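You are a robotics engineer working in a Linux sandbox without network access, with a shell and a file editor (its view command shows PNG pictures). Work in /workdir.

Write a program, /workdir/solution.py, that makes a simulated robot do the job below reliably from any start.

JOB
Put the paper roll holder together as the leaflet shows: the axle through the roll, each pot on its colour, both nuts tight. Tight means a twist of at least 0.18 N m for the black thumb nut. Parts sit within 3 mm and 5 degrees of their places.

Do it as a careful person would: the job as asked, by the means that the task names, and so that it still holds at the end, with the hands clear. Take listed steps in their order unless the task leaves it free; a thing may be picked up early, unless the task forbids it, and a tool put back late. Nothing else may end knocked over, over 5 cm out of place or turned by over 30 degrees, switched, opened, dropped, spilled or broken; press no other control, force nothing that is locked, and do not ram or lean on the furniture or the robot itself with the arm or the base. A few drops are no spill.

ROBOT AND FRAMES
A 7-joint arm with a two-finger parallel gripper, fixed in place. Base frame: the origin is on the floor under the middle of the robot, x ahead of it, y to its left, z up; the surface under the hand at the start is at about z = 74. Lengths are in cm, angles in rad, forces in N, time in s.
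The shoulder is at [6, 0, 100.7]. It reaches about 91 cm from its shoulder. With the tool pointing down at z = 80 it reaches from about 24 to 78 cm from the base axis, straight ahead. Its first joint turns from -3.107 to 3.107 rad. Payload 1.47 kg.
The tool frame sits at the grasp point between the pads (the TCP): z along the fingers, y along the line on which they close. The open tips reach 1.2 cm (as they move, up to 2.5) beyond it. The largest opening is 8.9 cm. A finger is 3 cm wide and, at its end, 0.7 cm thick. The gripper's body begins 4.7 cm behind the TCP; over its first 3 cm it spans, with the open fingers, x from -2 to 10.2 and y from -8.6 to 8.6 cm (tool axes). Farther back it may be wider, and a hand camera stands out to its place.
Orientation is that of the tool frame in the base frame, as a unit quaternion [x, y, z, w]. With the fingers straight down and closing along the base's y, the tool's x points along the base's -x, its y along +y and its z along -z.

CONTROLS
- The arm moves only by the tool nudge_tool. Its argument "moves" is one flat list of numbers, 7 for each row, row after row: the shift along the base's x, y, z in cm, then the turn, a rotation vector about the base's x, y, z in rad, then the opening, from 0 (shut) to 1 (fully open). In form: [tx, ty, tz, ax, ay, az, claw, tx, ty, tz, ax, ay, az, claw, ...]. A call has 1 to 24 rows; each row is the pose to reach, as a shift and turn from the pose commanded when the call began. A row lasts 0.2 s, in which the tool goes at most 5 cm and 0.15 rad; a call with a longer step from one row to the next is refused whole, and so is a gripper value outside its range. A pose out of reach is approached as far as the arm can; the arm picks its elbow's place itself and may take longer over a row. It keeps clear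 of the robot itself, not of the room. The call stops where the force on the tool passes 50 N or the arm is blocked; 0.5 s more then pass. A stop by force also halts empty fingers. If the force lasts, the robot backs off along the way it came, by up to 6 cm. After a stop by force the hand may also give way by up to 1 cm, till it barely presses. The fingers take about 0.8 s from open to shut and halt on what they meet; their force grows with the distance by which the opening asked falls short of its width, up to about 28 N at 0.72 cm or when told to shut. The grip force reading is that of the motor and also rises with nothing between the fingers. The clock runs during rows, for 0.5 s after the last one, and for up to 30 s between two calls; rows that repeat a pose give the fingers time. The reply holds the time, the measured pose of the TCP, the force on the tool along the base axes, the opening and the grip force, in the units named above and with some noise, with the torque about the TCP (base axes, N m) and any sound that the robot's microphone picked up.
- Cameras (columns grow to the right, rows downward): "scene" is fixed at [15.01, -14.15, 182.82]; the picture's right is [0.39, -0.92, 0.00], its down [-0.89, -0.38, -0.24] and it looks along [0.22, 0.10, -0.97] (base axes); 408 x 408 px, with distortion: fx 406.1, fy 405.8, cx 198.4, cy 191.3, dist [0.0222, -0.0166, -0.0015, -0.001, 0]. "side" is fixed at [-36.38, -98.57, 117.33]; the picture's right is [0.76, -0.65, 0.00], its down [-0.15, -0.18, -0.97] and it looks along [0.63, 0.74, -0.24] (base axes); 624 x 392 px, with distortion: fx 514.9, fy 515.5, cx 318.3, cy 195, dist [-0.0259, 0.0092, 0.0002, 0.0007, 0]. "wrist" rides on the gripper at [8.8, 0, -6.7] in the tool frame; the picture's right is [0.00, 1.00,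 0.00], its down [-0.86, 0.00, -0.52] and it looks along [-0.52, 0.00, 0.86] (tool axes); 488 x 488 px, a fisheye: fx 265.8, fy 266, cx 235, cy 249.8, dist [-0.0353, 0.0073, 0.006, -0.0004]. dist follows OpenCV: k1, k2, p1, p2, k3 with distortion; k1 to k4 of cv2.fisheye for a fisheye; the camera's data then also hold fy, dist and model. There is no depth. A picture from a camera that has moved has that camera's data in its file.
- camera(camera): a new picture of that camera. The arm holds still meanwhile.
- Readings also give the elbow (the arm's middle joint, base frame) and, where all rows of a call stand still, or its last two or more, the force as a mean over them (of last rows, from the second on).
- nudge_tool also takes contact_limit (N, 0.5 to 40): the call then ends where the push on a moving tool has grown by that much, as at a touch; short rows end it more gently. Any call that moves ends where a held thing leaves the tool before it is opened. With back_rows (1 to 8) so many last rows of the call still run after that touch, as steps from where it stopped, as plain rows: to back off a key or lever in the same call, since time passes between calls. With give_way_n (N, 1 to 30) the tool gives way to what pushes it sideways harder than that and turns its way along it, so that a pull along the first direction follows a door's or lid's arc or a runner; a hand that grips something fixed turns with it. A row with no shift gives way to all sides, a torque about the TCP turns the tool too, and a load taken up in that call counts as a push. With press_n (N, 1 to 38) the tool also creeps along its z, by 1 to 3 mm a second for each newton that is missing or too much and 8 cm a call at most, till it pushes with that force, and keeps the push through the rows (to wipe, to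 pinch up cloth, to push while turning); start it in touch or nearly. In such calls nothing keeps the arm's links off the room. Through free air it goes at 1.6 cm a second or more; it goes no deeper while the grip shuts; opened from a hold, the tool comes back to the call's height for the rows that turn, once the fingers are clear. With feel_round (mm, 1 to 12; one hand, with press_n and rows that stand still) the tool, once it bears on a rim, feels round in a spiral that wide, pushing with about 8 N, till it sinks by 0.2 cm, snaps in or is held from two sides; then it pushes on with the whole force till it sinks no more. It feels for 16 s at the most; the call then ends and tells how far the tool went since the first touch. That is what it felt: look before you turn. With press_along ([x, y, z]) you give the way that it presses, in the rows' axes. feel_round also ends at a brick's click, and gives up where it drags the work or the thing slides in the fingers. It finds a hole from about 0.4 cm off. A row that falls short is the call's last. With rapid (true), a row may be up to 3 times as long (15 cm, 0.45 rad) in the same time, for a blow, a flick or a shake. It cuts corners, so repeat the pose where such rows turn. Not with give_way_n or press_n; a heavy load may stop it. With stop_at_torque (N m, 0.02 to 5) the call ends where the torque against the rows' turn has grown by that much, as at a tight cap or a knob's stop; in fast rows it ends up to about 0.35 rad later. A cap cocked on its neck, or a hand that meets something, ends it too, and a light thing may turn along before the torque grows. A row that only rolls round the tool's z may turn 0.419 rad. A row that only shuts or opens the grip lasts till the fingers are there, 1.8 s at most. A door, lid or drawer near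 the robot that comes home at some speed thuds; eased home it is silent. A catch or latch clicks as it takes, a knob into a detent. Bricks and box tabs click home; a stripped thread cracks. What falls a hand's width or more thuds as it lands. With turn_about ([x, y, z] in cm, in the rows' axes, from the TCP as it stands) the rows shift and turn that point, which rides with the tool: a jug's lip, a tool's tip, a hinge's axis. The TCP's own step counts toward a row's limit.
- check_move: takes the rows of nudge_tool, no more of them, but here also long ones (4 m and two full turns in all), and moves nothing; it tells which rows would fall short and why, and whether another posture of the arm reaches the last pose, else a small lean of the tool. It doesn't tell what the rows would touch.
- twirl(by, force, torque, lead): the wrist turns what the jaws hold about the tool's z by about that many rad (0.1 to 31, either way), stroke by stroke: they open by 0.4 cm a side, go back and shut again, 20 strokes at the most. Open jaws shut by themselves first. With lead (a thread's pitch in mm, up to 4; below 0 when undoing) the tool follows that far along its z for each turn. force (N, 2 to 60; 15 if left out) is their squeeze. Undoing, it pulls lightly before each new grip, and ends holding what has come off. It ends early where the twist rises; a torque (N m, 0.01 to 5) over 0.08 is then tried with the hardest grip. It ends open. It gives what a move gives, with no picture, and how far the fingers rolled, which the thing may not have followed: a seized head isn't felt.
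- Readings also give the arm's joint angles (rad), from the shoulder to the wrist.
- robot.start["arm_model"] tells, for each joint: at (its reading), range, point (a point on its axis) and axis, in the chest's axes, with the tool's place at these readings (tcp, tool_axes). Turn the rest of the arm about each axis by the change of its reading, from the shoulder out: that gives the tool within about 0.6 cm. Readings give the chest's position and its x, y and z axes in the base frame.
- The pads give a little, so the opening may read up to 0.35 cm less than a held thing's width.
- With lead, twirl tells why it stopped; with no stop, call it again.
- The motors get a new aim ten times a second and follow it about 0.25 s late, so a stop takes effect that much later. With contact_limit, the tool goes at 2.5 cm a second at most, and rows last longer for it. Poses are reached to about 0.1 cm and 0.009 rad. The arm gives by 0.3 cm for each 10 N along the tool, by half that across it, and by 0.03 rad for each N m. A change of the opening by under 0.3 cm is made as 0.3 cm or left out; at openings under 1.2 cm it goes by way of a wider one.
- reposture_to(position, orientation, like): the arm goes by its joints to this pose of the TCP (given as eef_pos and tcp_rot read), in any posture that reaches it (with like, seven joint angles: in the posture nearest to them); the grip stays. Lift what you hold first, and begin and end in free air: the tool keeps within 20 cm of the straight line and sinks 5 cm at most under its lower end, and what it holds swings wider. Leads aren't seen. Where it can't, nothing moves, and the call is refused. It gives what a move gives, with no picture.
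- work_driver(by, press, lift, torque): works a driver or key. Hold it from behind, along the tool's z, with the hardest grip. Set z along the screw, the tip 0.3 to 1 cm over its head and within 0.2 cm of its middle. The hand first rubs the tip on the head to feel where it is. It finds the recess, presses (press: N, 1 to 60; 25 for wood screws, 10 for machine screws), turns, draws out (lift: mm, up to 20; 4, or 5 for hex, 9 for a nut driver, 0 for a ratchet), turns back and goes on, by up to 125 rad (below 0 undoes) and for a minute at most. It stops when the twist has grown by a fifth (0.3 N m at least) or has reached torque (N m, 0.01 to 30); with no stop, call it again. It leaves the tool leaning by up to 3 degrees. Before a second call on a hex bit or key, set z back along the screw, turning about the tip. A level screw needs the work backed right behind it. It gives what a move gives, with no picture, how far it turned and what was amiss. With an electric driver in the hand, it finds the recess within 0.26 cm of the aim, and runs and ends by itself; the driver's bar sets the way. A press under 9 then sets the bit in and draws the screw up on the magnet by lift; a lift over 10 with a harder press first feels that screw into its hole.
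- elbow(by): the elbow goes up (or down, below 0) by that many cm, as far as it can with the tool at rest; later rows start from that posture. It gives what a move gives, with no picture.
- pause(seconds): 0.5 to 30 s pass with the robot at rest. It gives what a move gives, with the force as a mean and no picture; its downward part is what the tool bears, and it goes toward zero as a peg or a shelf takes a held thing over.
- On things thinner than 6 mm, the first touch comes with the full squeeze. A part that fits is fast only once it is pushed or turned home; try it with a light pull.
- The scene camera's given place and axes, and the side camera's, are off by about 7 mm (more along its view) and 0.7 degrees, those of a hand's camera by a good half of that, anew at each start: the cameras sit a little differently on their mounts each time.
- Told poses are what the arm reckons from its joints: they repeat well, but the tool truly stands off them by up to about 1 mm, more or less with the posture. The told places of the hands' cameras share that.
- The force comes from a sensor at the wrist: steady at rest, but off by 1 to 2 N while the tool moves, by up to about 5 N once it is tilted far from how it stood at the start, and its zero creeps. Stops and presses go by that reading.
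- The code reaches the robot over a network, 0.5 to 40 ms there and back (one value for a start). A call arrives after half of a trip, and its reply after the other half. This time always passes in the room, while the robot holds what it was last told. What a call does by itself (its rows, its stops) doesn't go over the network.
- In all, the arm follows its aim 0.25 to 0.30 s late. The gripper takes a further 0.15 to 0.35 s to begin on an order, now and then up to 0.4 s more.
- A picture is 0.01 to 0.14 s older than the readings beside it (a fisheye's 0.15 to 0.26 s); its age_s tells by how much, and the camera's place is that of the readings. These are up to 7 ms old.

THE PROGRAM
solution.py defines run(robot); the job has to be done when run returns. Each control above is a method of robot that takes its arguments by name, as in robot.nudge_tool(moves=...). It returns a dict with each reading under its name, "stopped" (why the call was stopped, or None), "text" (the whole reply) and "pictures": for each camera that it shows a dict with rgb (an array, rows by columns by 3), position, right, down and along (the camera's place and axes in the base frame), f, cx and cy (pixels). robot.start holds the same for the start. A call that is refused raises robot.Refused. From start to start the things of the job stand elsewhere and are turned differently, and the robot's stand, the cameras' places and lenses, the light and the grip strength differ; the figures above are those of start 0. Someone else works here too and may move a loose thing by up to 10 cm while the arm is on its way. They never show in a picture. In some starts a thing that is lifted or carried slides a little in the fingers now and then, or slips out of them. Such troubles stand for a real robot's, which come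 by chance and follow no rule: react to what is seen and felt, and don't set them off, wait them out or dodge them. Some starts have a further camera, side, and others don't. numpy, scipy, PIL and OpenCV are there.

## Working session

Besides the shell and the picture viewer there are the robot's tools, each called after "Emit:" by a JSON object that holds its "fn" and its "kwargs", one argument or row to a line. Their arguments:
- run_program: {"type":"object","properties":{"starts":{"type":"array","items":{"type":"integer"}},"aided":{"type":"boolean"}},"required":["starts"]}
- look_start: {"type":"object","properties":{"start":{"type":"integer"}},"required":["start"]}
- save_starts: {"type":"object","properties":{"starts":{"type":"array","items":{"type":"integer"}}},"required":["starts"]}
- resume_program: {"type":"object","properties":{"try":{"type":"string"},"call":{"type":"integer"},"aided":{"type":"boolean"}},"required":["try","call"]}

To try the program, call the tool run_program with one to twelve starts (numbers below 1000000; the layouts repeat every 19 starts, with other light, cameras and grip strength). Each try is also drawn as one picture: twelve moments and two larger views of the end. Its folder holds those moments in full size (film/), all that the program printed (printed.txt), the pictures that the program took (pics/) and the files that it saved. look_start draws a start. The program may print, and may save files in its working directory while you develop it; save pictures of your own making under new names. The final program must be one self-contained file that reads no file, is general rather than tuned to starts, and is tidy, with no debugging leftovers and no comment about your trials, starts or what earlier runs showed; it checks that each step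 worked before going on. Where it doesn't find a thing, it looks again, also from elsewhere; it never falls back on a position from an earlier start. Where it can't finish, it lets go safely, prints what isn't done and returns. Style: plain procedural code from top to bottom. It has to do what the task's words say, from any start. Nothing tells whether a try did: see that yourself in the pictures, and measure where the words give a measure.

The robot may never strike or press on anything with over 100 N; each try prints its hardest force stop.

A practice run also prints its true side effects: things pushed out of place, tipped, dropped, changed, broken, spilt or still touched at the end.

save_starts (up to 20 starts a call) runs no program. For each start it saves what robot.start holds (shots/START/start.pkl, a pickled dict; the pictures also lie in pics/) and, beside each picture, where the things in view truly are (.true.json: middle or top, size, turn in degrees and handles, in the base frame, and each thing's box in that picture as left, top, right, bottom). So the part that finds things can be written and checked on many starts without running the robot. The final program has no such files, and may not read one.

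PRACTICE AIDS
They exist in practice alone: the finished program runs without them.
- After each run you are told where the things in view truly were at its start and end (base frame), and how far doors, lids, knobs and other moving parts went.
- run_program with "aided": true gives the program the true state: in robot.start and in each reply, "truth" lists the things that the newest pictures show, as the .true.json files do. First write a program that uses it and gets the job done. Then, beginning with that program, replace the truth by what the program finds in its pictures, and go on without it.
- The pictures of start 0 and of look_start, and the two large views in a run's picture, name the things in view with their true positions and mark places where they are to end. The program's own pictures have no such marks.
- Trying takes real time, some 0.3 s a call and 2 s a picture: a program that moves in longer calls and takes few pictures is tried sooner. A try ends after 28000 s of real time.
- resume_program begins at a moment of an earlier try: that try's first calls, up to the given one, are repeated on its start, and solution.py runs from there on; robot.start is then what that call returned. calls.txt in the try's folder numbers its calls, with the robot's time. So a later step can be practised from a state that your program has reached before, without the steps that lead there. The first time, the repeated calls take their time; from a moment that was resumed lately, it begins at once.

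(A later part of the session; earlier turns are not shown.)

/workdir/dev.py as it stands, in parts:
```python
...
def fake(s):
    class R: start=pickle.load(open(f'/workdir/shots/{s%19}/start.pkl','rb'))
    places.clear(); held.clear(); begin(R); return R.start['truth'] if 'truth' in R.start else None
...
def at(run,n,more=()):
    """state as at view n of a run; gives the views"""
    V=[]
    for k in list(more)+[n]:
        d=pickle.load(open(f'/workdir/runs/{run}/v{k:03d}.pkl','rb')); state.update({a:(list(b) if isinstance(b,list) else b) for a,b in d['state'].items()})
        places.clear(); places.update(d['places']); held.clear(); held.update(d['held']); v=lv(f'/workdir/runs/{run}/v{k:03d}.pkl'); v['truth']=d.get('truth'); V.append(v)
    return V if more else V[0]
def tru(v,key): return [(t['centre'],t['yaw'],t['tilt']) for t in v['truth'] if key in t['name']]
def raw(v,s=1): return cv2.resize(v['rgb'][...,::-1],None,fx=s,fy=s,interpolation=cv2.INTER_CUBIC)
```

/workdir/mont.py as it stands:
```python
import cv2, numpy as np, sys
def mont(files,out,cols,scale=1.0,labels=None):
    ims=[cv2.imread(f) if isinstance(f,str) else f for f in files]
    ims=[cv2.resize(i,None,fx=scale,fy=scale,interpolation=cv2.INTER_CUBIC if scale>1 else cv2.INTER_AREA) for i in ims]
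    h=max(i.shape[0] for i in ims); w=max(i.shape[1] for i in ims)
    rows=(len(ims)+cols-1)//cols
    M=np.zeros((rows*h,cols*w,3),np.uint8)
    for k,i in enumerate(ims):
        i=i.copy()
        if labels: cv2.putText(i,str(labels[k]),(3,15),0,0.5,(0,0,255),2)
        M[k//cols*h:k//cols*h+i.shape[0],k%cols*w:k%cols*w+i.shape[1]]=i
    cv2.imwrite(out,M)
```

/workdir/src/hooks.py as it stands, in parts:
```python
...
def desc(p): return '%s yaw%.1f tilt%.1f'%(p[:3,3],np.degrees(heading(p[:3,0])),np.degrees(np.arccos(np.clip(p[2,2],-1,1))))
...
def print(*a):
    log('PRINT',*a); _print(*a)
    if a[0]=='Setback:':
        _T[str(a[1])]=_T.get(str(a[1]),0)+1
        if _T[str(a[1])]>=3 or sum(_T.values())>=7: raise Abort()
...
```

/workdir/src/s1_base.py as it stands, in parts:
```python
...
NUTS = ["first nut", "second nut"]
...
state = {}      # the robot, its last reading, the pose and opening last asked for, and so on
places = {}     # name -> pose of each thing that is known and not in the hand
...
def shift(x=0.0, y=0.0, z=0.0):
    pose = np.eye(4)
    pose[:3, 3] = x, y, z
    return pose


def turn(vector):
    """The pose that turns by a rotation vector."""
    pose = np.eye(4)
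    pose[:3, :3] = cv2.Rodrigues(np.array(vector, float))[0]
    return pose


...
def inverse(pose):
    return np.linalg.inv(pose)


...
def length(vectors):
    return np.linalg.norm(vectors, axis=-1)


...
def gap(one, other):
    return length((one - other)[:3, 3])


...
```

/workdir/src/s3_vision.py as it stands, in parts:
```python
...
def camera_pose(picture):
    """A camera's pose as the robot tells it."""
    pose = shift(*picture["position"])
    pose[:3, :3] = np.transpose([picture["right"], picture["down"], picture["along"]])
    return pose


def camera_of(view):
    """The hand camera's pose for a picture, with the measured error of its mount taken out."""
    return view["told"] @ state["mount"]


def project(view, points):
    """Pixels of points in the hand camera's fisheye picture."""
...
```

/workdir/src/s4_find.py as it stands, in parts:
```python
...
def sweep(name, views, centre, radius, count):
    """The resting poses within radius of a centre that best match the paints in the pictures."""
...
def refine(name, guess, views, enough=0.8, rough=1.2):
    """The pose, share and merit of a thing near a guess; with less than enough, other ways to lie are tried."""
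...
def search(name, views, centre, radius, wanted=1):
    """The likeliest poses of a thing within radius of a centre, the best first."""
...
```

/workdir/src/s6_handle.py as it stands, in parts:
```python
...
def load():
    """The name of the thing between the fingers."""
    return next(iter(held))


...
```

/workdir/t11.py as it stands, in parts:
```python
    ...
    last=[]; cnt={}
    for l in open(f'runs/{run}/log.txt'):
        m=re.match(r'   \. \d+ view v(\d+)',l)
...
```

```bash
cd /workdir; L(){ grep -v '^   \. ' runs/$1/log.txt | cut -c1-170 | grep -v 'recheck base True'; }; echo 34; L 018_start34 | grep 'survey.*nut'; L 018_start34 | awk '/STEP first nut/,0' | head -22; echo 65;  L 018_start65 | grep 'survey.*nut'; L 018_start65 | awk '/STEP (first|second) nut/,0' | head -42; echo 60; L 018_start60 | awk '/STEP (first|second) nut/,0' | head -34
```

```text
34
[49 t95 c132] survey first nut [ 33.47 -18.27  76.44] yaw79.5 tilt0.0
[463 t749 c239] ==== STEP first nut
[474 t763 c241] measure first nut True 0.94 [ 33.48 -18.31  76.45] yaw11.8 tilt0.0 ERR[ 0.08 -0.01  0.05] y-123.0 t0
[474 t763 c241] pick first nut 2.76 [0.  0.  2.1] [ 33.48 -18.31  78.55] hd-33 lean0
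[487 t780 c244]   slid? 0.00 0.59
[487 t780 c244]  regauge first nut [-0.3   0.03  2.86] ERR[-0.28  0.11 -0.74] y-123.0 t0
[487 t780 c244] free_turn (np.float64(-2.7), np.float64(2.7))
[491 t787 c246]   slid? 0.62 0.61
[491 t787 c246]  regauge first nut [-0.3   0.03  2.86] ERR[ 0.53 -0.43 -0.49] y49.0 t25
[492 t790 c246] brought first nut [38.45 -7.96 81.08] hd139 lean25
[492 t790 c246] PRINT Setback: the first nut does not catch the thread
[492 t790 c246] free_hand
[496 t795 c249]   slid? 0.55 0.62
[496 t795 c249]  regauge first nut [-0.3   0.03  2.86] ERR[-0.15  0.14 -0.78] y-151.0 t5
[497 t798 c249] brought first nut [ 37.52 -35.96  80.26] hd-61 lean5
[499 t802 c249] lower short -0.35
[499 t802 c249] release
[510 t818 c251] measure base True 0.98 [47.39  4.35 76.27] yaw-85.8 tilt0.1 ERR[-0.01 -0.05  0.17] y-86.0 t0
[510 t818 c251] ==== STEP second nut
[531 t862 c270]  recheck first nut False [ 37.48 -35.94  77.08] yaw119.4 tilt30.1 ERR[-0.22  0.36  0.68] y-151.0 t0
[531 t862 c273] measure second nut True 0.76 [ 37.55 -36.01  75.74] yaw133.5 tilt90.0 ERR[-0.15  0.29 -0.66] y-151.0 t0
[531 t862 c273] rearrange second nut
[531 t862 c278] PRINT Setback: there is no room to take hold of the second nut
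65
[50 t98 c139] survey first nut [ 29.22 -32.87  75.56] yaw-131.1 tilt55.1
[50 t98 c139] survey second nut [ 30.82 -10.49  75.38] yaw-13.8 tilt90.0
[414 t719 c264] ==== STEP second nut
[424 t731 c272] measure second nut True 0.53 [ 30.81 -10.46  75.38] yaw-15.3 tilt90.0 ERR[ 0.01  0.04 -0.02] y76.0 t90
[424 t731 c272] rearrange second nut
[424 t731 c276] pick second nut 2.76 [-1.1   0.    1.95] [ 29.61 -10.66  77.27] hd165 lean15
[437 t756 c277]  regauge second nut [-1.06  0.06  1.89] ERR[0.13 0.09 0.1 ] y76.0 t90
[442 t766 c278]  regauge second nut [-1.11  0.01  1.91] ERR[-0.04  0.01 -0.11] y-113.0 t30
[443 t768 c278] brought second nut [ 41.32 -27.77  79.33] hd-5 lean60
[445 t771 c278] lower short -0.33
[445 t771 c278] release
[447 t774 c278] ==== STEP second nut
[458 t787 c279] measure second nut True 0.87 [ 41.83 -27.81  76.47] yaw-96.7 tilt0.0 ERR[ 0.03 -0.01  0.07] y-115.0 t0
[458 t787 c279] pick second nut 2.76 [0.  0.  2.1] [ 41.83 -27.81  78.57] hd-37 lean0
[471 t803 c280]  regauge second nut [-0.03  0.02  2.06] ERR[-0.08 -0.02  0.01] y-115.0 t0
[471 t803 c280] free_turn (np.float64(-2.7), np.float64(2.7))
[475 t809 c281]  regauge second nut [-0.02  0.04  2.01] ERR[0.01 0.03 0.12] y80.0 t0
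[476 t811 c281] brought second nut [39.29  1.42 80.63] hd159 lean0
[478 t814 c281] lower short 0.07
[478 t814 c281] sink True
[481 t819 c281] screw_down second nut
[481 t819 c281] free_turn (np.float64(-2.7), np.float64(2.7))
[524 t924 c281] ==== STEP second nut
[531 t932 c283] measure second nut True 0.87 [39.3   1.38 78.11] yaw14.7 tilt0.0 ERR[-0.   -0.02  0.11] y67.0 t0
[531 t932 c283] DONE second nut
[531 t932 c283] ==== STEP first nut
[542 t948 c288] measure first nut True 0.76 [ 29.18 -32.9   75.5 ] yaw-132.2 tilt56.2 ERR[ 0.08 -0.    0.1 ] y177.0 t57
[542 t948 c289] rearrange first nut
[542 t948 c289] pick first nut 2.76 [0.  0.  2.1] [ 28.56 -33.59  77.38] hd-132 lean26
[548 t959 c289] PRINT Setback: the first nut has moved
[548 t959 c289] free_hand
[558 t974 c291] measure base True 0.98 [49.39 12.96 76.3 ] yaw-96.4 tilt0.1 ERR[-0.01  0.06  0.2 ] y-96.0 t0
[558 t974 c291] ==== STEP first nut
[570 t991 c294] measure first nut True 0.89 [ 29.17 -32.91  75.52] yaw-131.1 tilt56.6 ERR[ 0.07 -0.01  0.12] y177.0 t57
[570 t991 c294] rearrange first nut
[570 t991 c295] pick first nut 2.76 [0.  0.  2.1] [ 28.55 -33.61  77.4 ] hd-131 lean27
[576 t999 c295] PRINT Setback: the first nut has moved
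[576 t999 c295] free_hand
[586 t1014 c297] measure base True 0.99 [49.39 12.96 76.3 ] yaw-96.4 tilt0.1 ERR[-0.01  0.06  0.2 ] y-96.0 t0
[586 t1014 c297] ==== STEP first nut
[598 t1031 c302] measure first nut True 0.84 [ 29.18 -32.89  75.55] yaw-131.6 tilt123.3 ERR[0.08 0.01 0.15] y177.0 t57
[598 t1031 c302] rearrange first nut
[598 t1031 c303] pick first nut 2.76 [0.  0.  2.1] [ 28.55 -33.6   77.42] hd-132 lean27
[604 t1042 c303] PRINT Setback: the first nut has moved
60
[435 t806 c362] ==== STEP second nut
[444 t823 c367] measure second nut True 0.86 [ 25.67 -11.26  75.53] yaw179.6 tilt59.0 ERR[-0.03 -0.06  0.03] y53.0 t59
[444 t823 c368] rearrange second nut
[444 t823 c369] pick second nut 2.76 [1.1  0.   1.95] [ 24.58 -11.55  77.47] hd-8 lean13
[457 t842 c372]   slid? 0.39 0.59
[457 t842 c372]  regauge second nut [1.07 0.04 1.82] ERR[ 0.02 -0.12  0.16] y53.0 t57
[463 t851 c373]  regauge second nut [1.04 0.02 1.79] ERR[ 0.08 -0.08  0.08] y24.0 t32
[464 t852 c373] brought second nut [ 37.73 -30.71  79.47] hd-32 lean27
[466 t856 c373] lower short -0.26
[466 t856 c373] release
[468 t859 c373] ==== STEP second nut
[479 t870 c374] measure second nut True 0.83 [ 37.82 -30.77  76.45] yaw92.2 tilt0.0 ERR[0.02 0.03 0.05] y21.0 t0
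[479 t870 c374] pick second nut 2.76 [0.  0.  2.1] [ 37.82 -30.77  78.55] hd-43 lean0
[492 t886 c375]  regauge second nut [-0.02  0.03  2.06] ERR[-0.08  0.04  0.06] y21.0 t0
[492 t886 c375] free_turn (np.float64(-2.7), np.float64(2.7))
[499 t899 c380]  regauge second nut [-0.03 -0.01  2.02] ERR[ 0.03 -0.07  0.1 ] y-102.0 t0
[500 t901 c380] brought second nut [37.56 23.98 80.64] hd-166 lean0
[502 t904 c380] lower short 0.12
[502 t904 c380] sink True
[505 t909 c380] screw_down second nut
[505 t909 c380] free_turn (np.float64(-2.7), np.float64(2.7))
[543 t1019 c381] ==== STEP second nut
[550 t1027 c386] measure second nut True 0.76 [37.51 23.93 78.12] yaw-126.9 tilt0.0 ERR[0.01 0.03 0.12] y-122.0 t0
[550 t1027 c386] DONE second nut
[550 t1027 c386] ==== STEP first nut
[561 t1050 c388] measure first nut True 0.82 [ 28.62 -18.74  76.45] yaw37.2 tilt0.0 ERR[ 0.02 -0.04  0.05] y-46.0 t0
[561 t1050 c388] pick first nut 2.76 [0.  0.  2.1] [ 28.62 -18.74  78.55] hd-38 lean0
[574 t1065 c391]   slid? 0.00 0.55
[574 t1065 c391]  regauge first nut [-0.24  0.03  2.65] ERR[-0.25  0.12 -0.59] y-46.0 t0
[574 t1065 c391] free_turn (np.float64(-2.7), np.float64(2.7))
[578 t1073 c394]   slid? 0.66 0.66
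[578 t1073 c394]  regauge first nut [-0.24  0.03  2.65] ERR[ 0.34 -0.35 -0.4 ] y126.0 t25
[579 t1076 c394] brought first nut [36.37 -0.34 80.95] hd135 lean25
[579 t1076 c394] PRINT Setback: the first nut does not catch the thread
```

```bash
cd /workdir; L(){ grep -v '^   \. ' runs/$1/log.txt | cut -c1-170 | grep -v 'recheck base True'; }; echo 45; L 018_start45 | grep -E 'survey (leaf|yellow|base)'; L 018_start45 | awk '/STEP yellow/,/PRINT/' | head -32; echo 69; L 018_start69 | grep -B12 -A8 'PRINT Setback'; echo 35;  L 018_start35 | grep -B7 -A9 'PRINT Setback: the bar'; grep -o 'leaflet middle[^;]*' runs/017_start7/*.txt | head
```

```text
45
[48 t94 c104] survey base [46.31 13.84 76.27] yaw-86.4 tilt0.2
[48 t94 c104] survey leaflet [71.99  8.25 74.28] yaw-3.6 tilt0.1
[48 t94 c104] survey yellow pot [ 66.29 -17.38  76.47] yaw-174.0 tilt90.0
[48 t94 c104] ==== STEP yellow pot
[71 t155 c107] measure yellow pot True 0.93 [ 66.22 -17.35  76.49] yaw-173.8 tilt90.5 ERR[-0.08  0.05 -0.01] y-84.0 t91
[71 t155 c107] rearrange yellow pot
[71 t155 c115] pick yellow pot 5.0 [1.  0.  1.6] [ 65.33 -18.25  77.89] hd6 lean30
[84 t178 c115]  regauge yellow pot [0.93 0.04 1.6 ] ERR[-0.07  0.   -0.04] y-84.0 t90
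[84 t178 c117]  travel failed [42.3  17.18 83.43] hd34 lean0
[84 t178 c117] PRINT Setback: the yellow pot did not get to its place
[331 t576 c227] ==== STEP yellow pot
[352 t615 c230] measure yellow pot True 0.86 [ 66.21 -17.31  76.53] yaw6.0 tilt89.9 ERR[-0.09  0.09  0.03] y-84.0 t90
[352 t615 c230] rearrange yellow pot
[352 t615 c251] pick yellow pot 5.0 [1.  0.  1.6] [ 65.29 -18.21  77.92] hd6 lean30
[365 t651 c251]  regauge yellow pot [0.95 0.06 1.57] ERR[-0.05  0.01  0.05] y-84.0 t90
[365 t651 c254]  travel failed [43.6   8.69 83.38] hd93 lean0
[365 t651 c254] PRINT Setback: the yellow pot did not get to its place
[376 t676 c263] ==== STEP yellow pot
[399 t707 c266] measure yellow pot True 0.93 [ 66.15 -17.32  76.51] yaw-173.8 tilt90.1 ERR[-0.05  0.08  0.01] y-84.0 t90
[399 t707 c266] rearrange yellow pot
[399 t707 c289] pick yellow pot 5.0 [1.  0.  1.6] [ 65.24 -18.22  77.9 ] hd6 lean30
[412 t745 c290]  regauge yellow pot [1.02 0.04 1.55] ERR[-0.05 -0.02  0.07] y-84.0 t90
[412 t745 c292]  travel failed [43.6   8.63 83.37] hd94 lean0
[412 t745 c292] PRINT Setback: the yellow pot did not get to its place
69
[130 t230 c112]  regauge yellow pot [-0.69 -0.    1.5 ] ERR[-0.08 -0.04 -0.02] y-132.0 t0
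[131 t233 c112] brought yellow pot [34.16 56.67 79.44] hd59 lean60
[133 t237 c112] lower short -0.01
[133 t237 c112] sink True
[133 t237 c112] release
[135 t240 c112] ==== STEP yellow pot
[145 t254 c114] measure yellow pot True 0.86 [34.73 57.57 78.17] yaw124.0 tilt0.2 ERR[ 0.03 -0.03  0.07] y-132.0 t0
[145 t254 c114] DONE yellow pot
[145 t254 c114] ==== STEP blue pot
[156 t270 c120] measure blue pot True 0.85 [71.68 29.36 77.64] yaw45.5 tilt27.2 ERR[-0.02 -0.04  0.14] y151.0 t26
[156 t270 c120] pick blue pot 5.0 [-0.4  -0.    0.99] [71.9  29.64 78.65] hd32 lean8
[170 t293 c121]  regauge blue pot [-0.35  0.07  0.98] ERR[ 0.01 -0.08  0.07] y151.0 t26
[170 t293 c121] PRINT Setback: the blue pot did not get to its place
[170 t293 c121] free_hand
[178 t304 c123]  regauge blue pot [-0.38  0.07  0.97] ERR[-0.   -0.12  0.01] y-163.0 t0
[179 t306 c124] brought blue pot [26.64 50.43 80.17] hd74 lean29
[181 t309 c124] lower short -0.08
[181 t309 c124] release
[193 t324 c126] measure base True 0.96 [31.7  49.77 76.29] yaw-45.8 tilt0.1 ERR[-0.   -0.03  0.19] y-46.0 t0
[193 t324 c126] ==== STEP red pot
[200 t335 c129] measure red pot True 0.80 [59.98 11.95 78.63] yaw158.9 tilt0.0 ERR[-0.02 -0.05  0.03] y-8.0 t0
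35
[486 t837 c254] measure roll True 0.90 [44.55 12.48 81.03] yaw83.7 tilt0.1 ERR[-0.05 -0.02  0.03] y-96.0 t2
[486 t837 c254] DONE roll
[486 t837 c254] ==== STEP bar
[494 t850 c256] measure bar True 0.81 [45.21 41.75 76.29] yaw170.8 tilt0.0 ERR[ 0.01  0.25 -0.81] y-9.0 t0
[494 t850 c256] pick bar 2.2 [-2.    0.    2.15] [47.18 41.43 78.44] hd-9 lean0
[507 t869 c259]   slid? 0.76 0.94
[507 t869 c259]  regauge bar [-2.02  0.    1.42] ERR[ 0.01  0.01 -0.09] y-9.0 t0
[507 t869 c259] PRINT Setback: the bar did not get to its place
[507 t869 c259] free_hand
[509 t875 c260] release
[519 t884 c261] measure base True 0.93 [44.57 12.46 76.28] yaw84.0 tilt0.0 ERR[0.07 0.06 0.18] y84.0 t0
[519 t884 c261] ==== STEP bar
[525 t892 c262] measure bar True 0.81 [45.23 41.29 76.29] yaw-9.2 tilt0.0 ERR[ 0.03 -0.21 -0.81] y-9.0 t0
[525 t892 c262] pick bar 2.2 [-2.    0.    2.15] [47.2  40.97 78.44] hd-9 lean0
[537 t908 c265]   slid? 0.81 0.95
[537 t908 c265]  regauge bar [-2.1   0.01  1.45] ERR[-0.03 -0.01 -0.05] y-9.0 t0
[542 t916 c266]  regauge bar [-2.09  0.    1.44] ERR[ 0.01 -0.05 -0.1 ] y84.0 t0
```

```bash
cd /workdir; cat > t21.py <<'E'
from dev import *
ims=[]
def vat(run,call): return [int(l.split('view v')[1]) for l in open(f'runs/{run}/log.txt') if 'view v' in l and int(l.split()[1])<=call][-1]
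def crop(v,p,s,size=300):
    u=project(v,np.array(p,float)); im=raw(v,s); im=cv2.getRectSubPix(im,(size,size),tuple(float(x) for x in (u+.5)*s-.5))
    return (255*(im/255.)**0.7).astype(np.uint8)
L=[('018_start34',631,0,3),('018_start34',631,-1,3),('018_start34',827,0,3),('018_start34',827,-1,3),('018_start34',487,0,2),
('018_start5',566,0,3),('018_start5',566,-1,3),('018_start5',572,0,3),('018_start57',599,0,2),('018_start60',574,0,2),
('018_start65',542,0,3),('018_start65',542,-1,3),('018_start65',548,0,3),('018_start65',424,0,3),('018_start65',424,-1,3)]
for run,call,k,s in L:
    fake(int(run.split('start')[1]))
    v=at(run,vat(run,call)+k); T=[t for t in v['truth'] if 'nut' in t['name']]
    t=min(T,key=lambda t:length(np.array(t['centre'])-v['tool'][:3,3]))
    im=crop(v,t['centre'],s); cv2.putText(im,'%s %d t%s'%(run[9:],call,t['tilt']),(5,20),0,0.7,(0,0,255),2); ims.append(im)
cv2.imwrite('v/a.png',np.vstack([np.hstack(ims[i:i+5]) for i in (0,5,10)]))
E
python3 t21.py; cat t24.py; cat t26.py
```

```text
from dev import *
import re,dev
CASES=[]
for d in sorted(glob.glob('runs/017*')):
    run=d.split('/')[1]; last=[]
    for l in open(d+'/log.txt'):
        m=re.match(r'   \. \d+ view v(\d+)',l)
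        if m: last.append(int(m.group(1))); prev=int(l.split()[1]); continue
        m=re.search(r'^\[(\d+).*\] measure (.* nut) (True|False) (\S+) \[(.*?)\]',l)
        if m and int(m.group(1))==prev and '98.' not in m.group(5): CASES.append((run,last[-2:],m.group(2),np.array(m.group(5).split(),float)))
def setup(c):
    run,vs,n,p=c; fake(int(run.split('start')[1])); V=at(run,vs[1],vs[:1])
    e=[inverse(v['tool'])@camera_pose(pickle.load(open(v['file'],'rb'))['pictures']['wrist']) for v in V]
    state['eye']=shift(8.67,0,-6.89); state['eye'][:3,3]=np.mean([x[:3,3] for x in e],0)
    for v,x in zip(V,e): v['told']=v['tool']@x
    T=[np.array(t[0]) for t in tru(V[1],'nut')]; T=[t for t in T if length(t-p)<1]
    return V,n,p,T[0] if T else None
def variant(k):
    bore=lambda sort:[rim(circle(0.35, corners=12)[::side], side * NUT_HEIGHT / 2, 0.5, side,sort=sort) for side in (-1, 1)]
    if k==0: return
    if k==1: m=cylinder(NUT_RADIUS,NUT_HEIGHT,(0.1,0.1),'dark',0.2,more=bore(MOUTH))
    if k==2: m=cylinder(NUT_RADIUS,NUT_HEIGHT,(0.1,0.1),'dark',0.2,more=bore(MOUTH)+[rim(circle(1.3,corners=18)[::side], side * NUT_HEIGHT / 2, 0.5, side,sort=MOUTH+9) for side in (-1, 1)]); m['edges'][m['edges'][:,12]>9,12]=SHARP
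    for n in NUTS: MODELS[n]=m
if __name__=='__main__':
  variant(int(sys.argv[1])); rng=np.random.default_rng(0)
  for c in CASES:
    V,n,p,t=setup(c); g=places.get(n); g=g if g is not None and length(g[:3,3]-p)<2 else shift(*p)
    t0=time.time(); r=refine(n,moved(g,rng.normal(0,.2,3)),V)
    print(c[0],c[1][1],'TRUE ' if t is not None else 'false','%.2f'%r[1],(r[0][:3,3]-t) if t is not None and r[0] is not None else '','tilt%.0f'%np.degrees(np.arccos(abs(r[0][2,2]).clip(0,1))) if r[0] is not None else '','%.1f'%(time.time()-t0),flush=True)
from dev import *
import re
for run in sys.argv[1:]:
    d='runs/'+run; fake(int(run.split('start')[1])); vs=[]
    for l in open(d+'/log.txt'):
        m=re.match(r'   \. \d+ view v(\d+)',l)
        if m: vs.append(int(m.group(1)))
        if 'survey base' in l: break
    at(run,vs[-1]+1); S=dict(state); P=dict(places)
    k=0
    while not pickle.load(open(f'{d}/v{k:03d}.pkl','rb'))['mount'][:3,3].any(): k+=1
    V=at(run,vs[-1],list(range(1,min(k,6)))+vs[-3:-1]); state.update(S); places.clear(); places.update(P)
    T={tuple(t[0]):t[2] for v in V for t in tru(v,'nut')}; TT=np.array(list(T))
    for n in NUTS: places.pop(n,None)
    t0=time.time(); st=sweep(NUTS[0],V,places['base'][:3,3],70,10); t1=time.time()
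    R=[refine(NUTS[0],s,V,0) for s in st]
    print(run,list(T.items()),'%.0fs %.0fs'%(t1-t0,time.time()-t1)); print('    ',' '.join('%s%.2f'%('*' if length(TT-s[:3,3]).min()<1.5 else '',r[1]) for s,r in zip(st,R)),flush=True)
```

View /workdir/v/a.png

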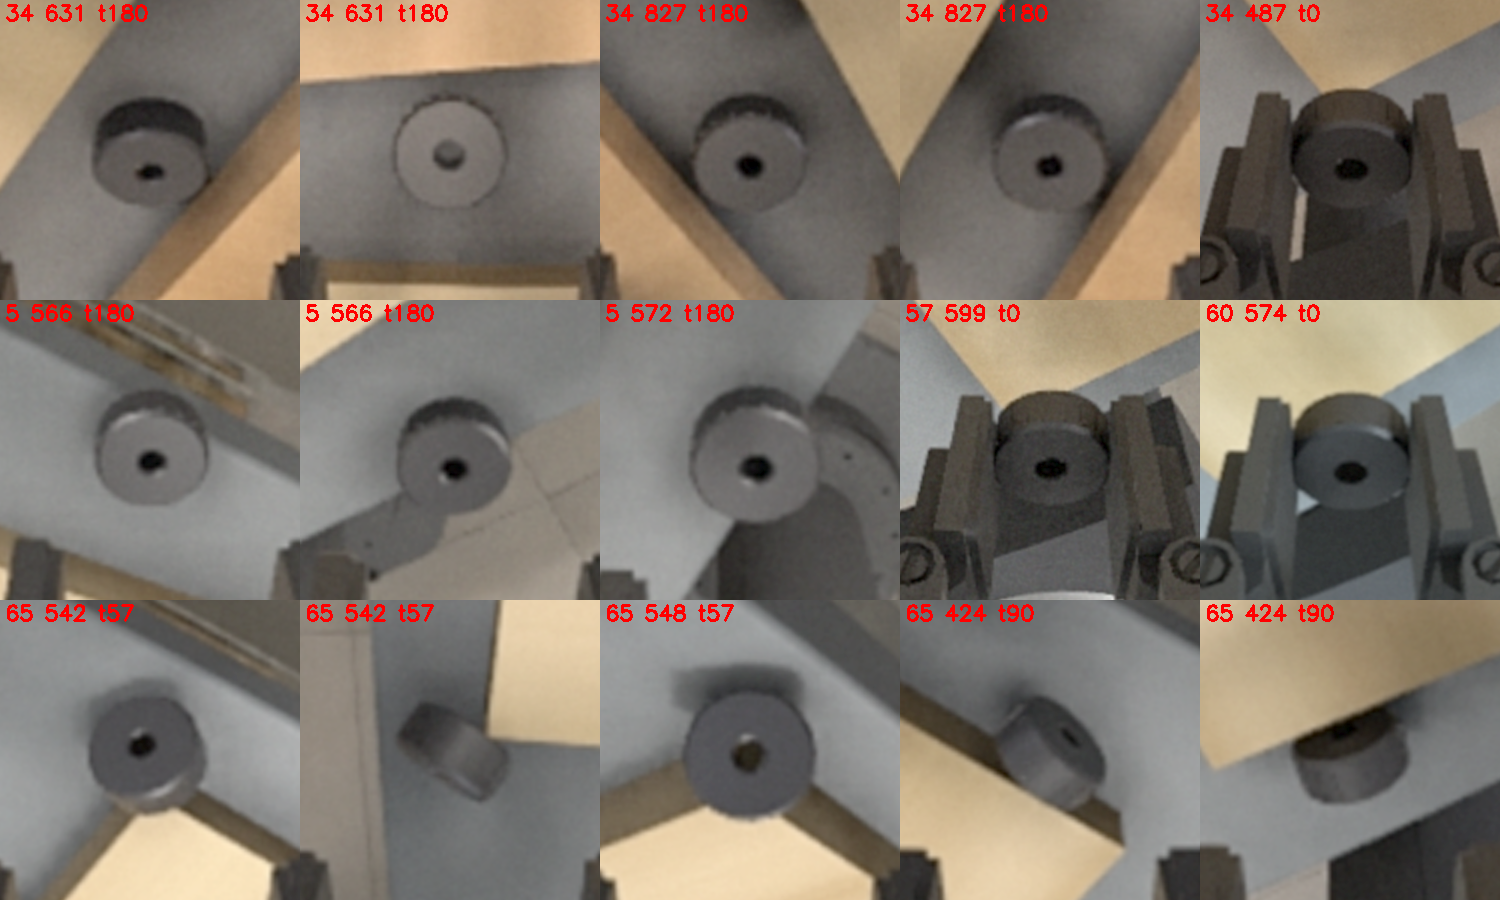

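```bash
cd /workdir; cat > nutlib.py <<'E'
from dev import *
import re
def survey_views(run):
    d='runs/'+run; fake(int(run.split('start')[1])); vs=[]
    for l in open(d+'/log.txt'):
        m=re.match(r'   \. \d+ view v(\d+)',l)
        if m: vs.append(int(m.group(1)))
        if 'survey base' in l: break
    at(run,vs[-1]+1); S=dict(state); P=dict(places)
    k=0
    while not pickle.load(open(f'{d}/v{k:03d}.pkl','rb'))['mount'][:3,3].any(): k+=1
    V=at(run,vs[-1],list(range(1,min(k,6)))+vs[-3:-1]); state.update(S); places.clear(); places.update(P)
    T={tuple(t[0]):t[2] for v in V for t in tru(v,'nut')}
    for n in NUTS: places.pop(n,None)
    return V,T
def crop(v,p,s,size=300):
    u=project(v,np.array(p,float)); im=raw(v,s); im=cv2.getRectSubPix(im,(size,size),tuple(float(x) for x in (u+.5)*s-.5))
    return (255*(im/255.)**0.7).astype(np.uint8)
E
cat > t21.py <<'E'
from nutlib import *
rows=[]
for run in ('018_start34','018_start5','018_start65','018_start60','018_start69','018_start49'):
    V,T=survey_views(run); row=[]
    for p,t in list(T.items())[:2]:
        W=sorted(V[:-3],key=lambda v:gap(camera_of(v),shift(*p)))[:1]+V[-3:]
        for v in W:
            im=crop(v,p,4,180); cv2.putText(im,'%s t%s'%(run[9:],t),(5,15),0,0.5,(0,0,255),1); row.append(im)
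    rows.append(np.hstack(row))
cv2.imwrite('v/a.png',np.vstack(rows))
E
python3 t21.py
```

```text
(no output)
```

View /workdir/v/a.png

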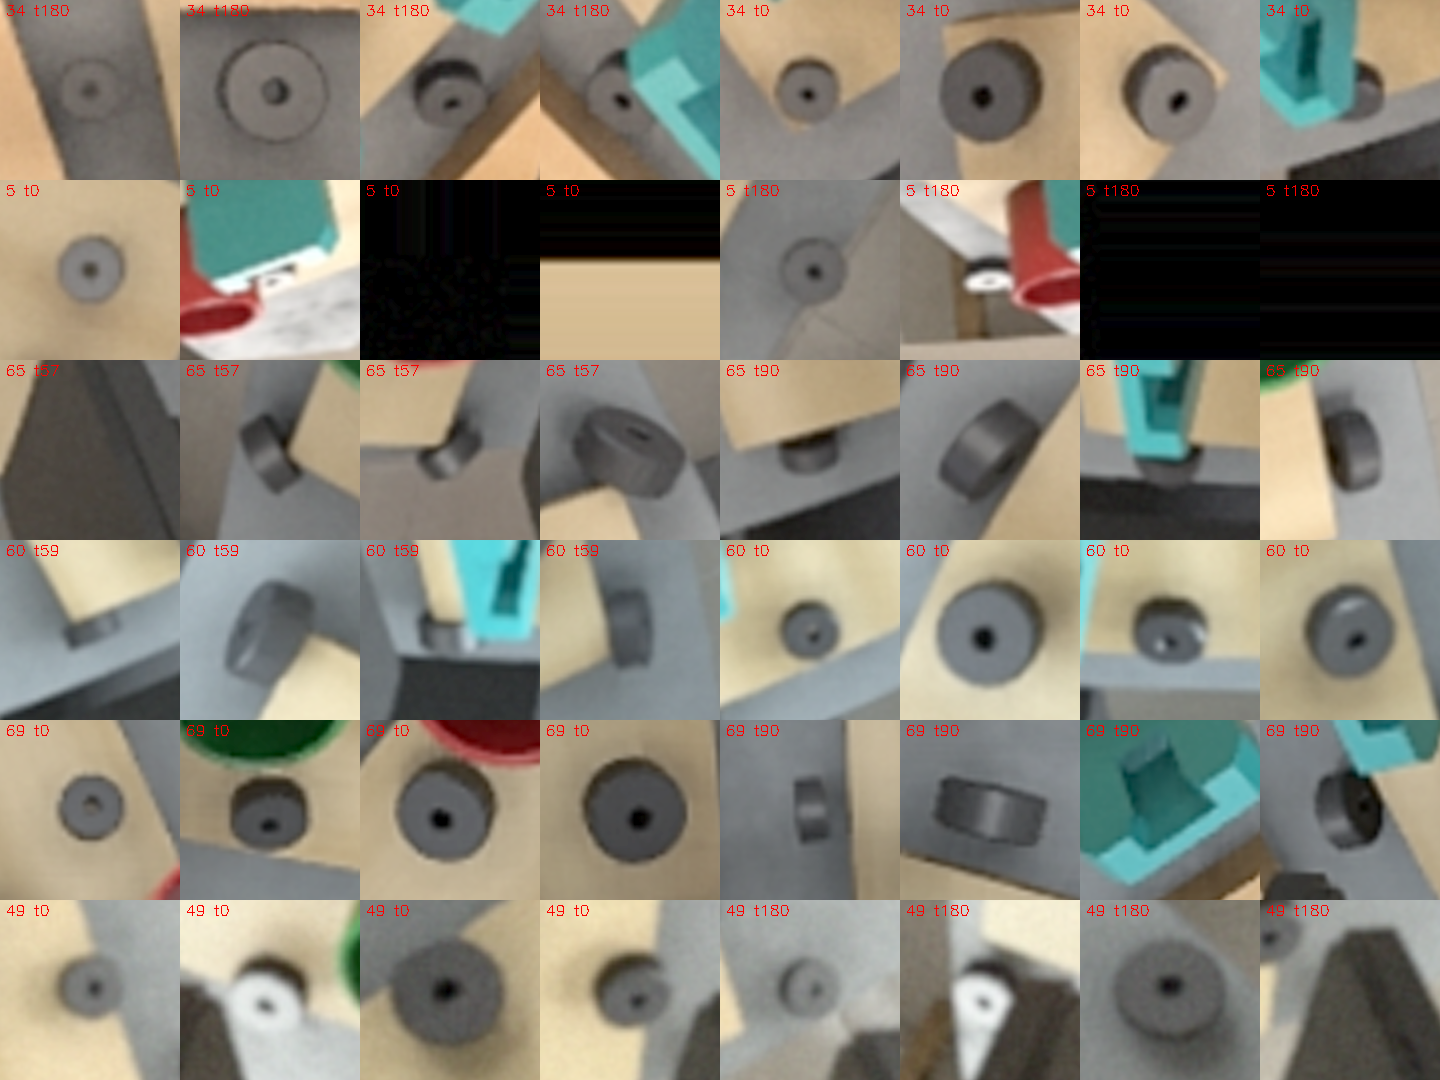

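```bash
cd /workdir; grep -v '^   \. ' runs/018_start5/log.txt | head -16 | cut -c1-120; cat > nutset.py <<'E'
from nutlib import *
CASES=[]
for d in sorted(glob.glob('runs/01[78]*')):
    run=d.split('/')[1]; last=[]; seen=[]
    for l in open(d+'/log.txt'):
        m=re.match(r'   \. \d+ view v(\d+)',l)
        if m: last.append(int(m.group(1))); prev=int(l.split()[1]); continue
        m=re.search(r'^\[(\d+).*\] measure (.* nut) (True|False) (\S+) \[(.*?)\] yaw(\S+) tilt(\S+)',l)
        if m and int(m.group(1))==prev and '98.' not in m.group(5):
            p=np.array(m.group(5).split(),float)
            if sum(length(p-q)<1 for q in seen)<2: CASES.append((run,last[-2:],m.group(2),p,float(m.group(6)),float(m.group(7))))
            seen.append(p)
def setup(c):
    run,vs,n,p=c[:4]; fake(int(run.split('start')[1])); V=at(run,vs[1],vs[:1])
    if run<'018':
        e=[inverse(v['tool'])@camera_pose(pickle.load(open(v['file'],'rb'))['pictures']['wrist']) for v in V]
        state['eye']=shift(8.67,0,-6.89); state['eye'][:3,3]=np.mean([x[:3,3] for x in e],0)
        for v,x in zip(V,e): v['told']=v['tool']@x
    T=[(np.array(t[0]),t[2]) for t in tru(V[1],'nut')]; T=[t for t in T if length(t[0]-p)<1.2]
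    g=places.get(n); g=g if g is not None and length(g[:3,3]-p)<2 else shift(*p)@turn(np.radians(c[4])*Z)@turn(np.radians(c[5])*X)
    for k in NUTS:
        if k in places and length(places[k][:3,3]-p)<3: del places[k]
    return V,n,g,T[0] if T else None
if __name__=='__main__': print(len(CASES))
E
python3 nutset.py
```

```text
[81 t96 c220] survey base [43.28  7.23 76.31] yaw87.6 tilt0.1
[81 t96 c220] survey leaflet [74.36  5.83 74.05] yaw-0.1 tilt0.1
[81 t96 c220] survey bar [47.4  35.28 77.08] yaw8.1 tilt0.0
[81 t96 c220] survey roll [45.29 50.3  78.15] yaw8.0 tilt0.0
[81 t96 c220] survey roll board [46.29 43.22 75.81] yaw8.0 tilt0.0
[81 t96 c220] survey axle [46.28 42.3  77.61] yaw8.0 tilt0.0
[81 t96 c220] survey red pot [ 34.91 -26.73  76.81] yaw-127.1 tilt0.0
[81 t96 c220] survey yellow pot [ 54.31 -33.51  78.58] yaw-146.4 tilt0.0
[81 t96 c220] survey green pot [35.15 10.8  74.53] yaw16.3 tilt25.4
[81 t96 c220] survey blue pot [ 61.58 -32.76  78.58] yaw-89.2 tilt0.0
[81 t96 c220] survey first cheek [ 51.53 -18.76  79.12] yaw-86.8 tilt11.6
[81 t96 c220] survey second cheek [ 40.35 -18.65  78.05] yaw-84.5 tilt0.0
[81 t96 c220] survey first nut [24.69 28.44 75.33] yaw-119.1 tilt106.8
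[81 t96 c220] survey second nut [ 26.19 -23.48  75.39] yaw-109.3 tilt90.0
[81 t96 c220] ==== STEP green pot
[91 t136 c221]  recheck base True [43.3   7.21 76.31] yaw87.5 tilt0.1 ERR[-0.   -0.09  0.21] y88.0 t0
122
```

```bash
cd /workdir; head -84 runs/018_start5/log.txt | cut -c1-170 | awk '{print}' | grep -vE 'nudge_tool  t|reposture_to  t.*[0-9] $' | head -50; cat > t21.py <<'E'
from nutlib import *
run='018_start5'; fake(5)
V=at(run,8,range(0,8)); cv2.imwrite('v/a.png',np.vstack([np.hstack([raw(v) for v in V[i:i+3]]) for i in (0,3,6)]))
E
python3 t21.py
```

```text
   . 5 view v000
   . 10 view v001
   . 13 view v002
   . 16 view v003
   . 19 view v004
   . 22 view v005
   . 28 view v006
   . 31 view v007
   . 34 view v008
   . 37 view v009
   . 40 view v010
   . 43 view v011
   . 46 view v012
   . 50 view v013
   . 53 view v014
   . 56 view v015
   . 59 view v016
   . 62 view v017
   . 66 view v018
   . 69 view v019
   . 73 view v020
   . 78 nudge_tool {'contact_limit': 4} t90 [43.26  7.22 79.44] F[-0.3 -0.1 -0.1] M[ 0.02 -0.06 -0.01] w0.00 j-1.58 
   . 79 nudge_tool {'contact_limit': 3} t92 [43.27  7.22 78.66] F[-0.1  0.   0.2] M[ 0.   -0.01  0.  ] w0.00 j-1.58 stopped in row 12: the force on the tool changed by as
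[81 t96 c220] survey base [43.28  7.23 76.31] yaw87.6 tilt0.1
[81 t96 c220] survey leaflet [74.36  5.83 74.05] yaw-0.1 tilt0.1
[81 t96 c220] survey bar [47.4  35.28 77.08] yaw8.1 tilt0.0
[81 t96 c220] survey roll [45.29 50.3  78.15] yaw8.0 tilt0.0
[81 t96 c220] survey roll board [46.29 43.22 75.81] yaw8.0 tilt0.0
[81 t96 c220] survey axle [46.28 42.3  77.61] yaw8.0 tilt0.0
[81 t96 c220] survey red pot [ 34.91 -26.73  76.81] yaw-127.1 tilt0.0
[81 t96 c220] survey yellow pot [ 54.31 -33.51  78.58] yaw-146.4 tilt0.0
[81 t96 c220] survey green pot [35.15 10.8  74.53] yaw16.3 tilt25.4
[81 t96 c220] survey blue pot [ 61.58 -32.76  78.58] yaw-89.2 tilt0.0
[81 t96 c220] survey first cheek [ 51.53 -18.76  79.12] yaw-86.8 tilt11.6
[81 t96 c220] survey second cheek [ 40.35 -18.65  78.05] yaw-84.5 tilt0.0
[81 t96 c220] survey first nut [24.69 28.44 75.33] yaw-119.1 tilt106.8
[81 t96 c220] survey second nut [ 26.19 -23.48  75.39] yaw-109.3 tilt90.0
[81 t96 c220] ==== STEP green pot
   . 86 view v021
   . 91 view v022
[91 t136 c221]  recheck base True [43.3   7.21 76.31] yaw87.5 tilt0.1 ERR[-0.   -0.09  0.21] y88.0 t0
```

View /workdir/v/a.png

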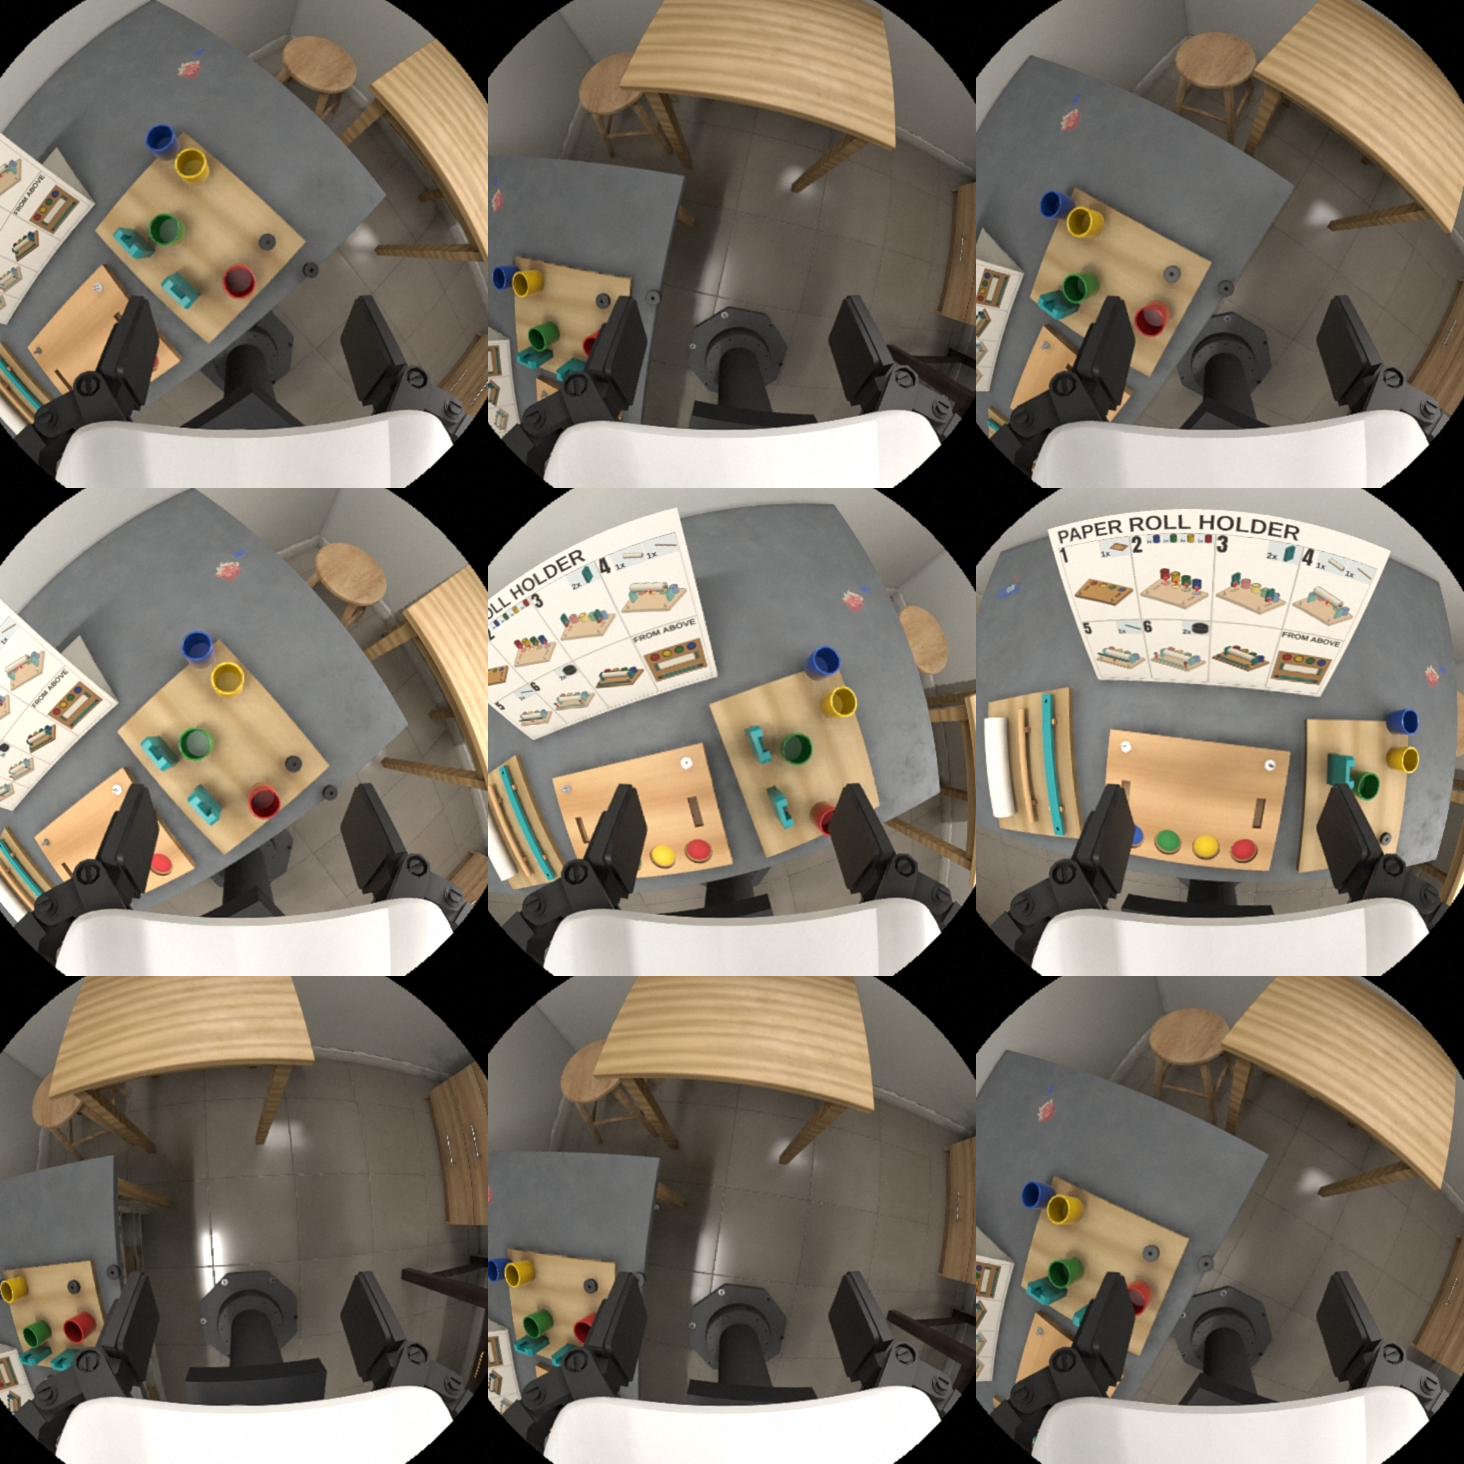

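```bash
cd /workdir; cat > t21.py <<'E'
from nutlib import *
run='018_start5'; fake(5)
at(run,21); S=dict(state); P=dict(places); print(np.array(S['casts']))
V=at(run,17,range(12,17)); state.update(S); places.clear(); places.update({k:P[k] for k in ('base','leaflet','bar','roll','roll board','axle')})
st=sweep('parts board',V,places['base'][:3,3],70,3)
for s in st:
    r=refine('parts board',s,V); print(desc(s),r[1:],r[0] is not None and desc(r[0]))
cv2.imwrite('v/a.png',np.vstack([np.hstack([raw(v) for v in V[:3]]),np.hstack([cv2.cvtColor((255*v['paints']['wood']).astype(np.uint8),cv2.COLOR_GRAY2BGR) for v in V[:3]])]))
E
python3 t21.py
```

```text
[[ 0.    0.01 -0.01]
 [ 0.09  0.01 -0.11]
 [ 0.01  0.01 -0.01]
 [-0.    0.01 -0.01]
 [ 0.    0.01 -0.01]
 [ 0.    0.01 -0.01]
 [ 0.09  0.01 -0.11]
 [ 0.09  0.01 -0.11]
 [ 0.04  0.01 -0.06]
 [ 0.    0.01 -0.01]
 [-0.    0.01 -0.01]
 [ 0.    0.01 -0.01]
 [ 0.    0.01 -0.01]
 [-0.    0.01 -0.01]
 [ 0.    0.01 -0.01]
 [ 0.    0.01 -0.01]
 [-0.    0.01 -0.01]
 [ 0.    0.01 -0.01]
 [ 0.    0.01 -0.01]
 [ 0.    0.01 -0.01]
 [ 0.01  0.01 -0.01]
 [ 0.01  0.01 -0.01]]
[ 45.69 -21.52  75.81] yaw61.1 tilt0.0 (np.float64(0.22340275722192984), np.float64(-46.22583752672631)) [ 43.36 -21.03  75.81] yaw61.1 tilt0.0
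[ 30.13 -25.13  75.81] yaw171.1 tilt0.0 (np.float64(0.17018069877972744), np.float64(-43.09217238792198)) [ 27.01 -25.08  75.81] yaw172.4 tilt0.0
```

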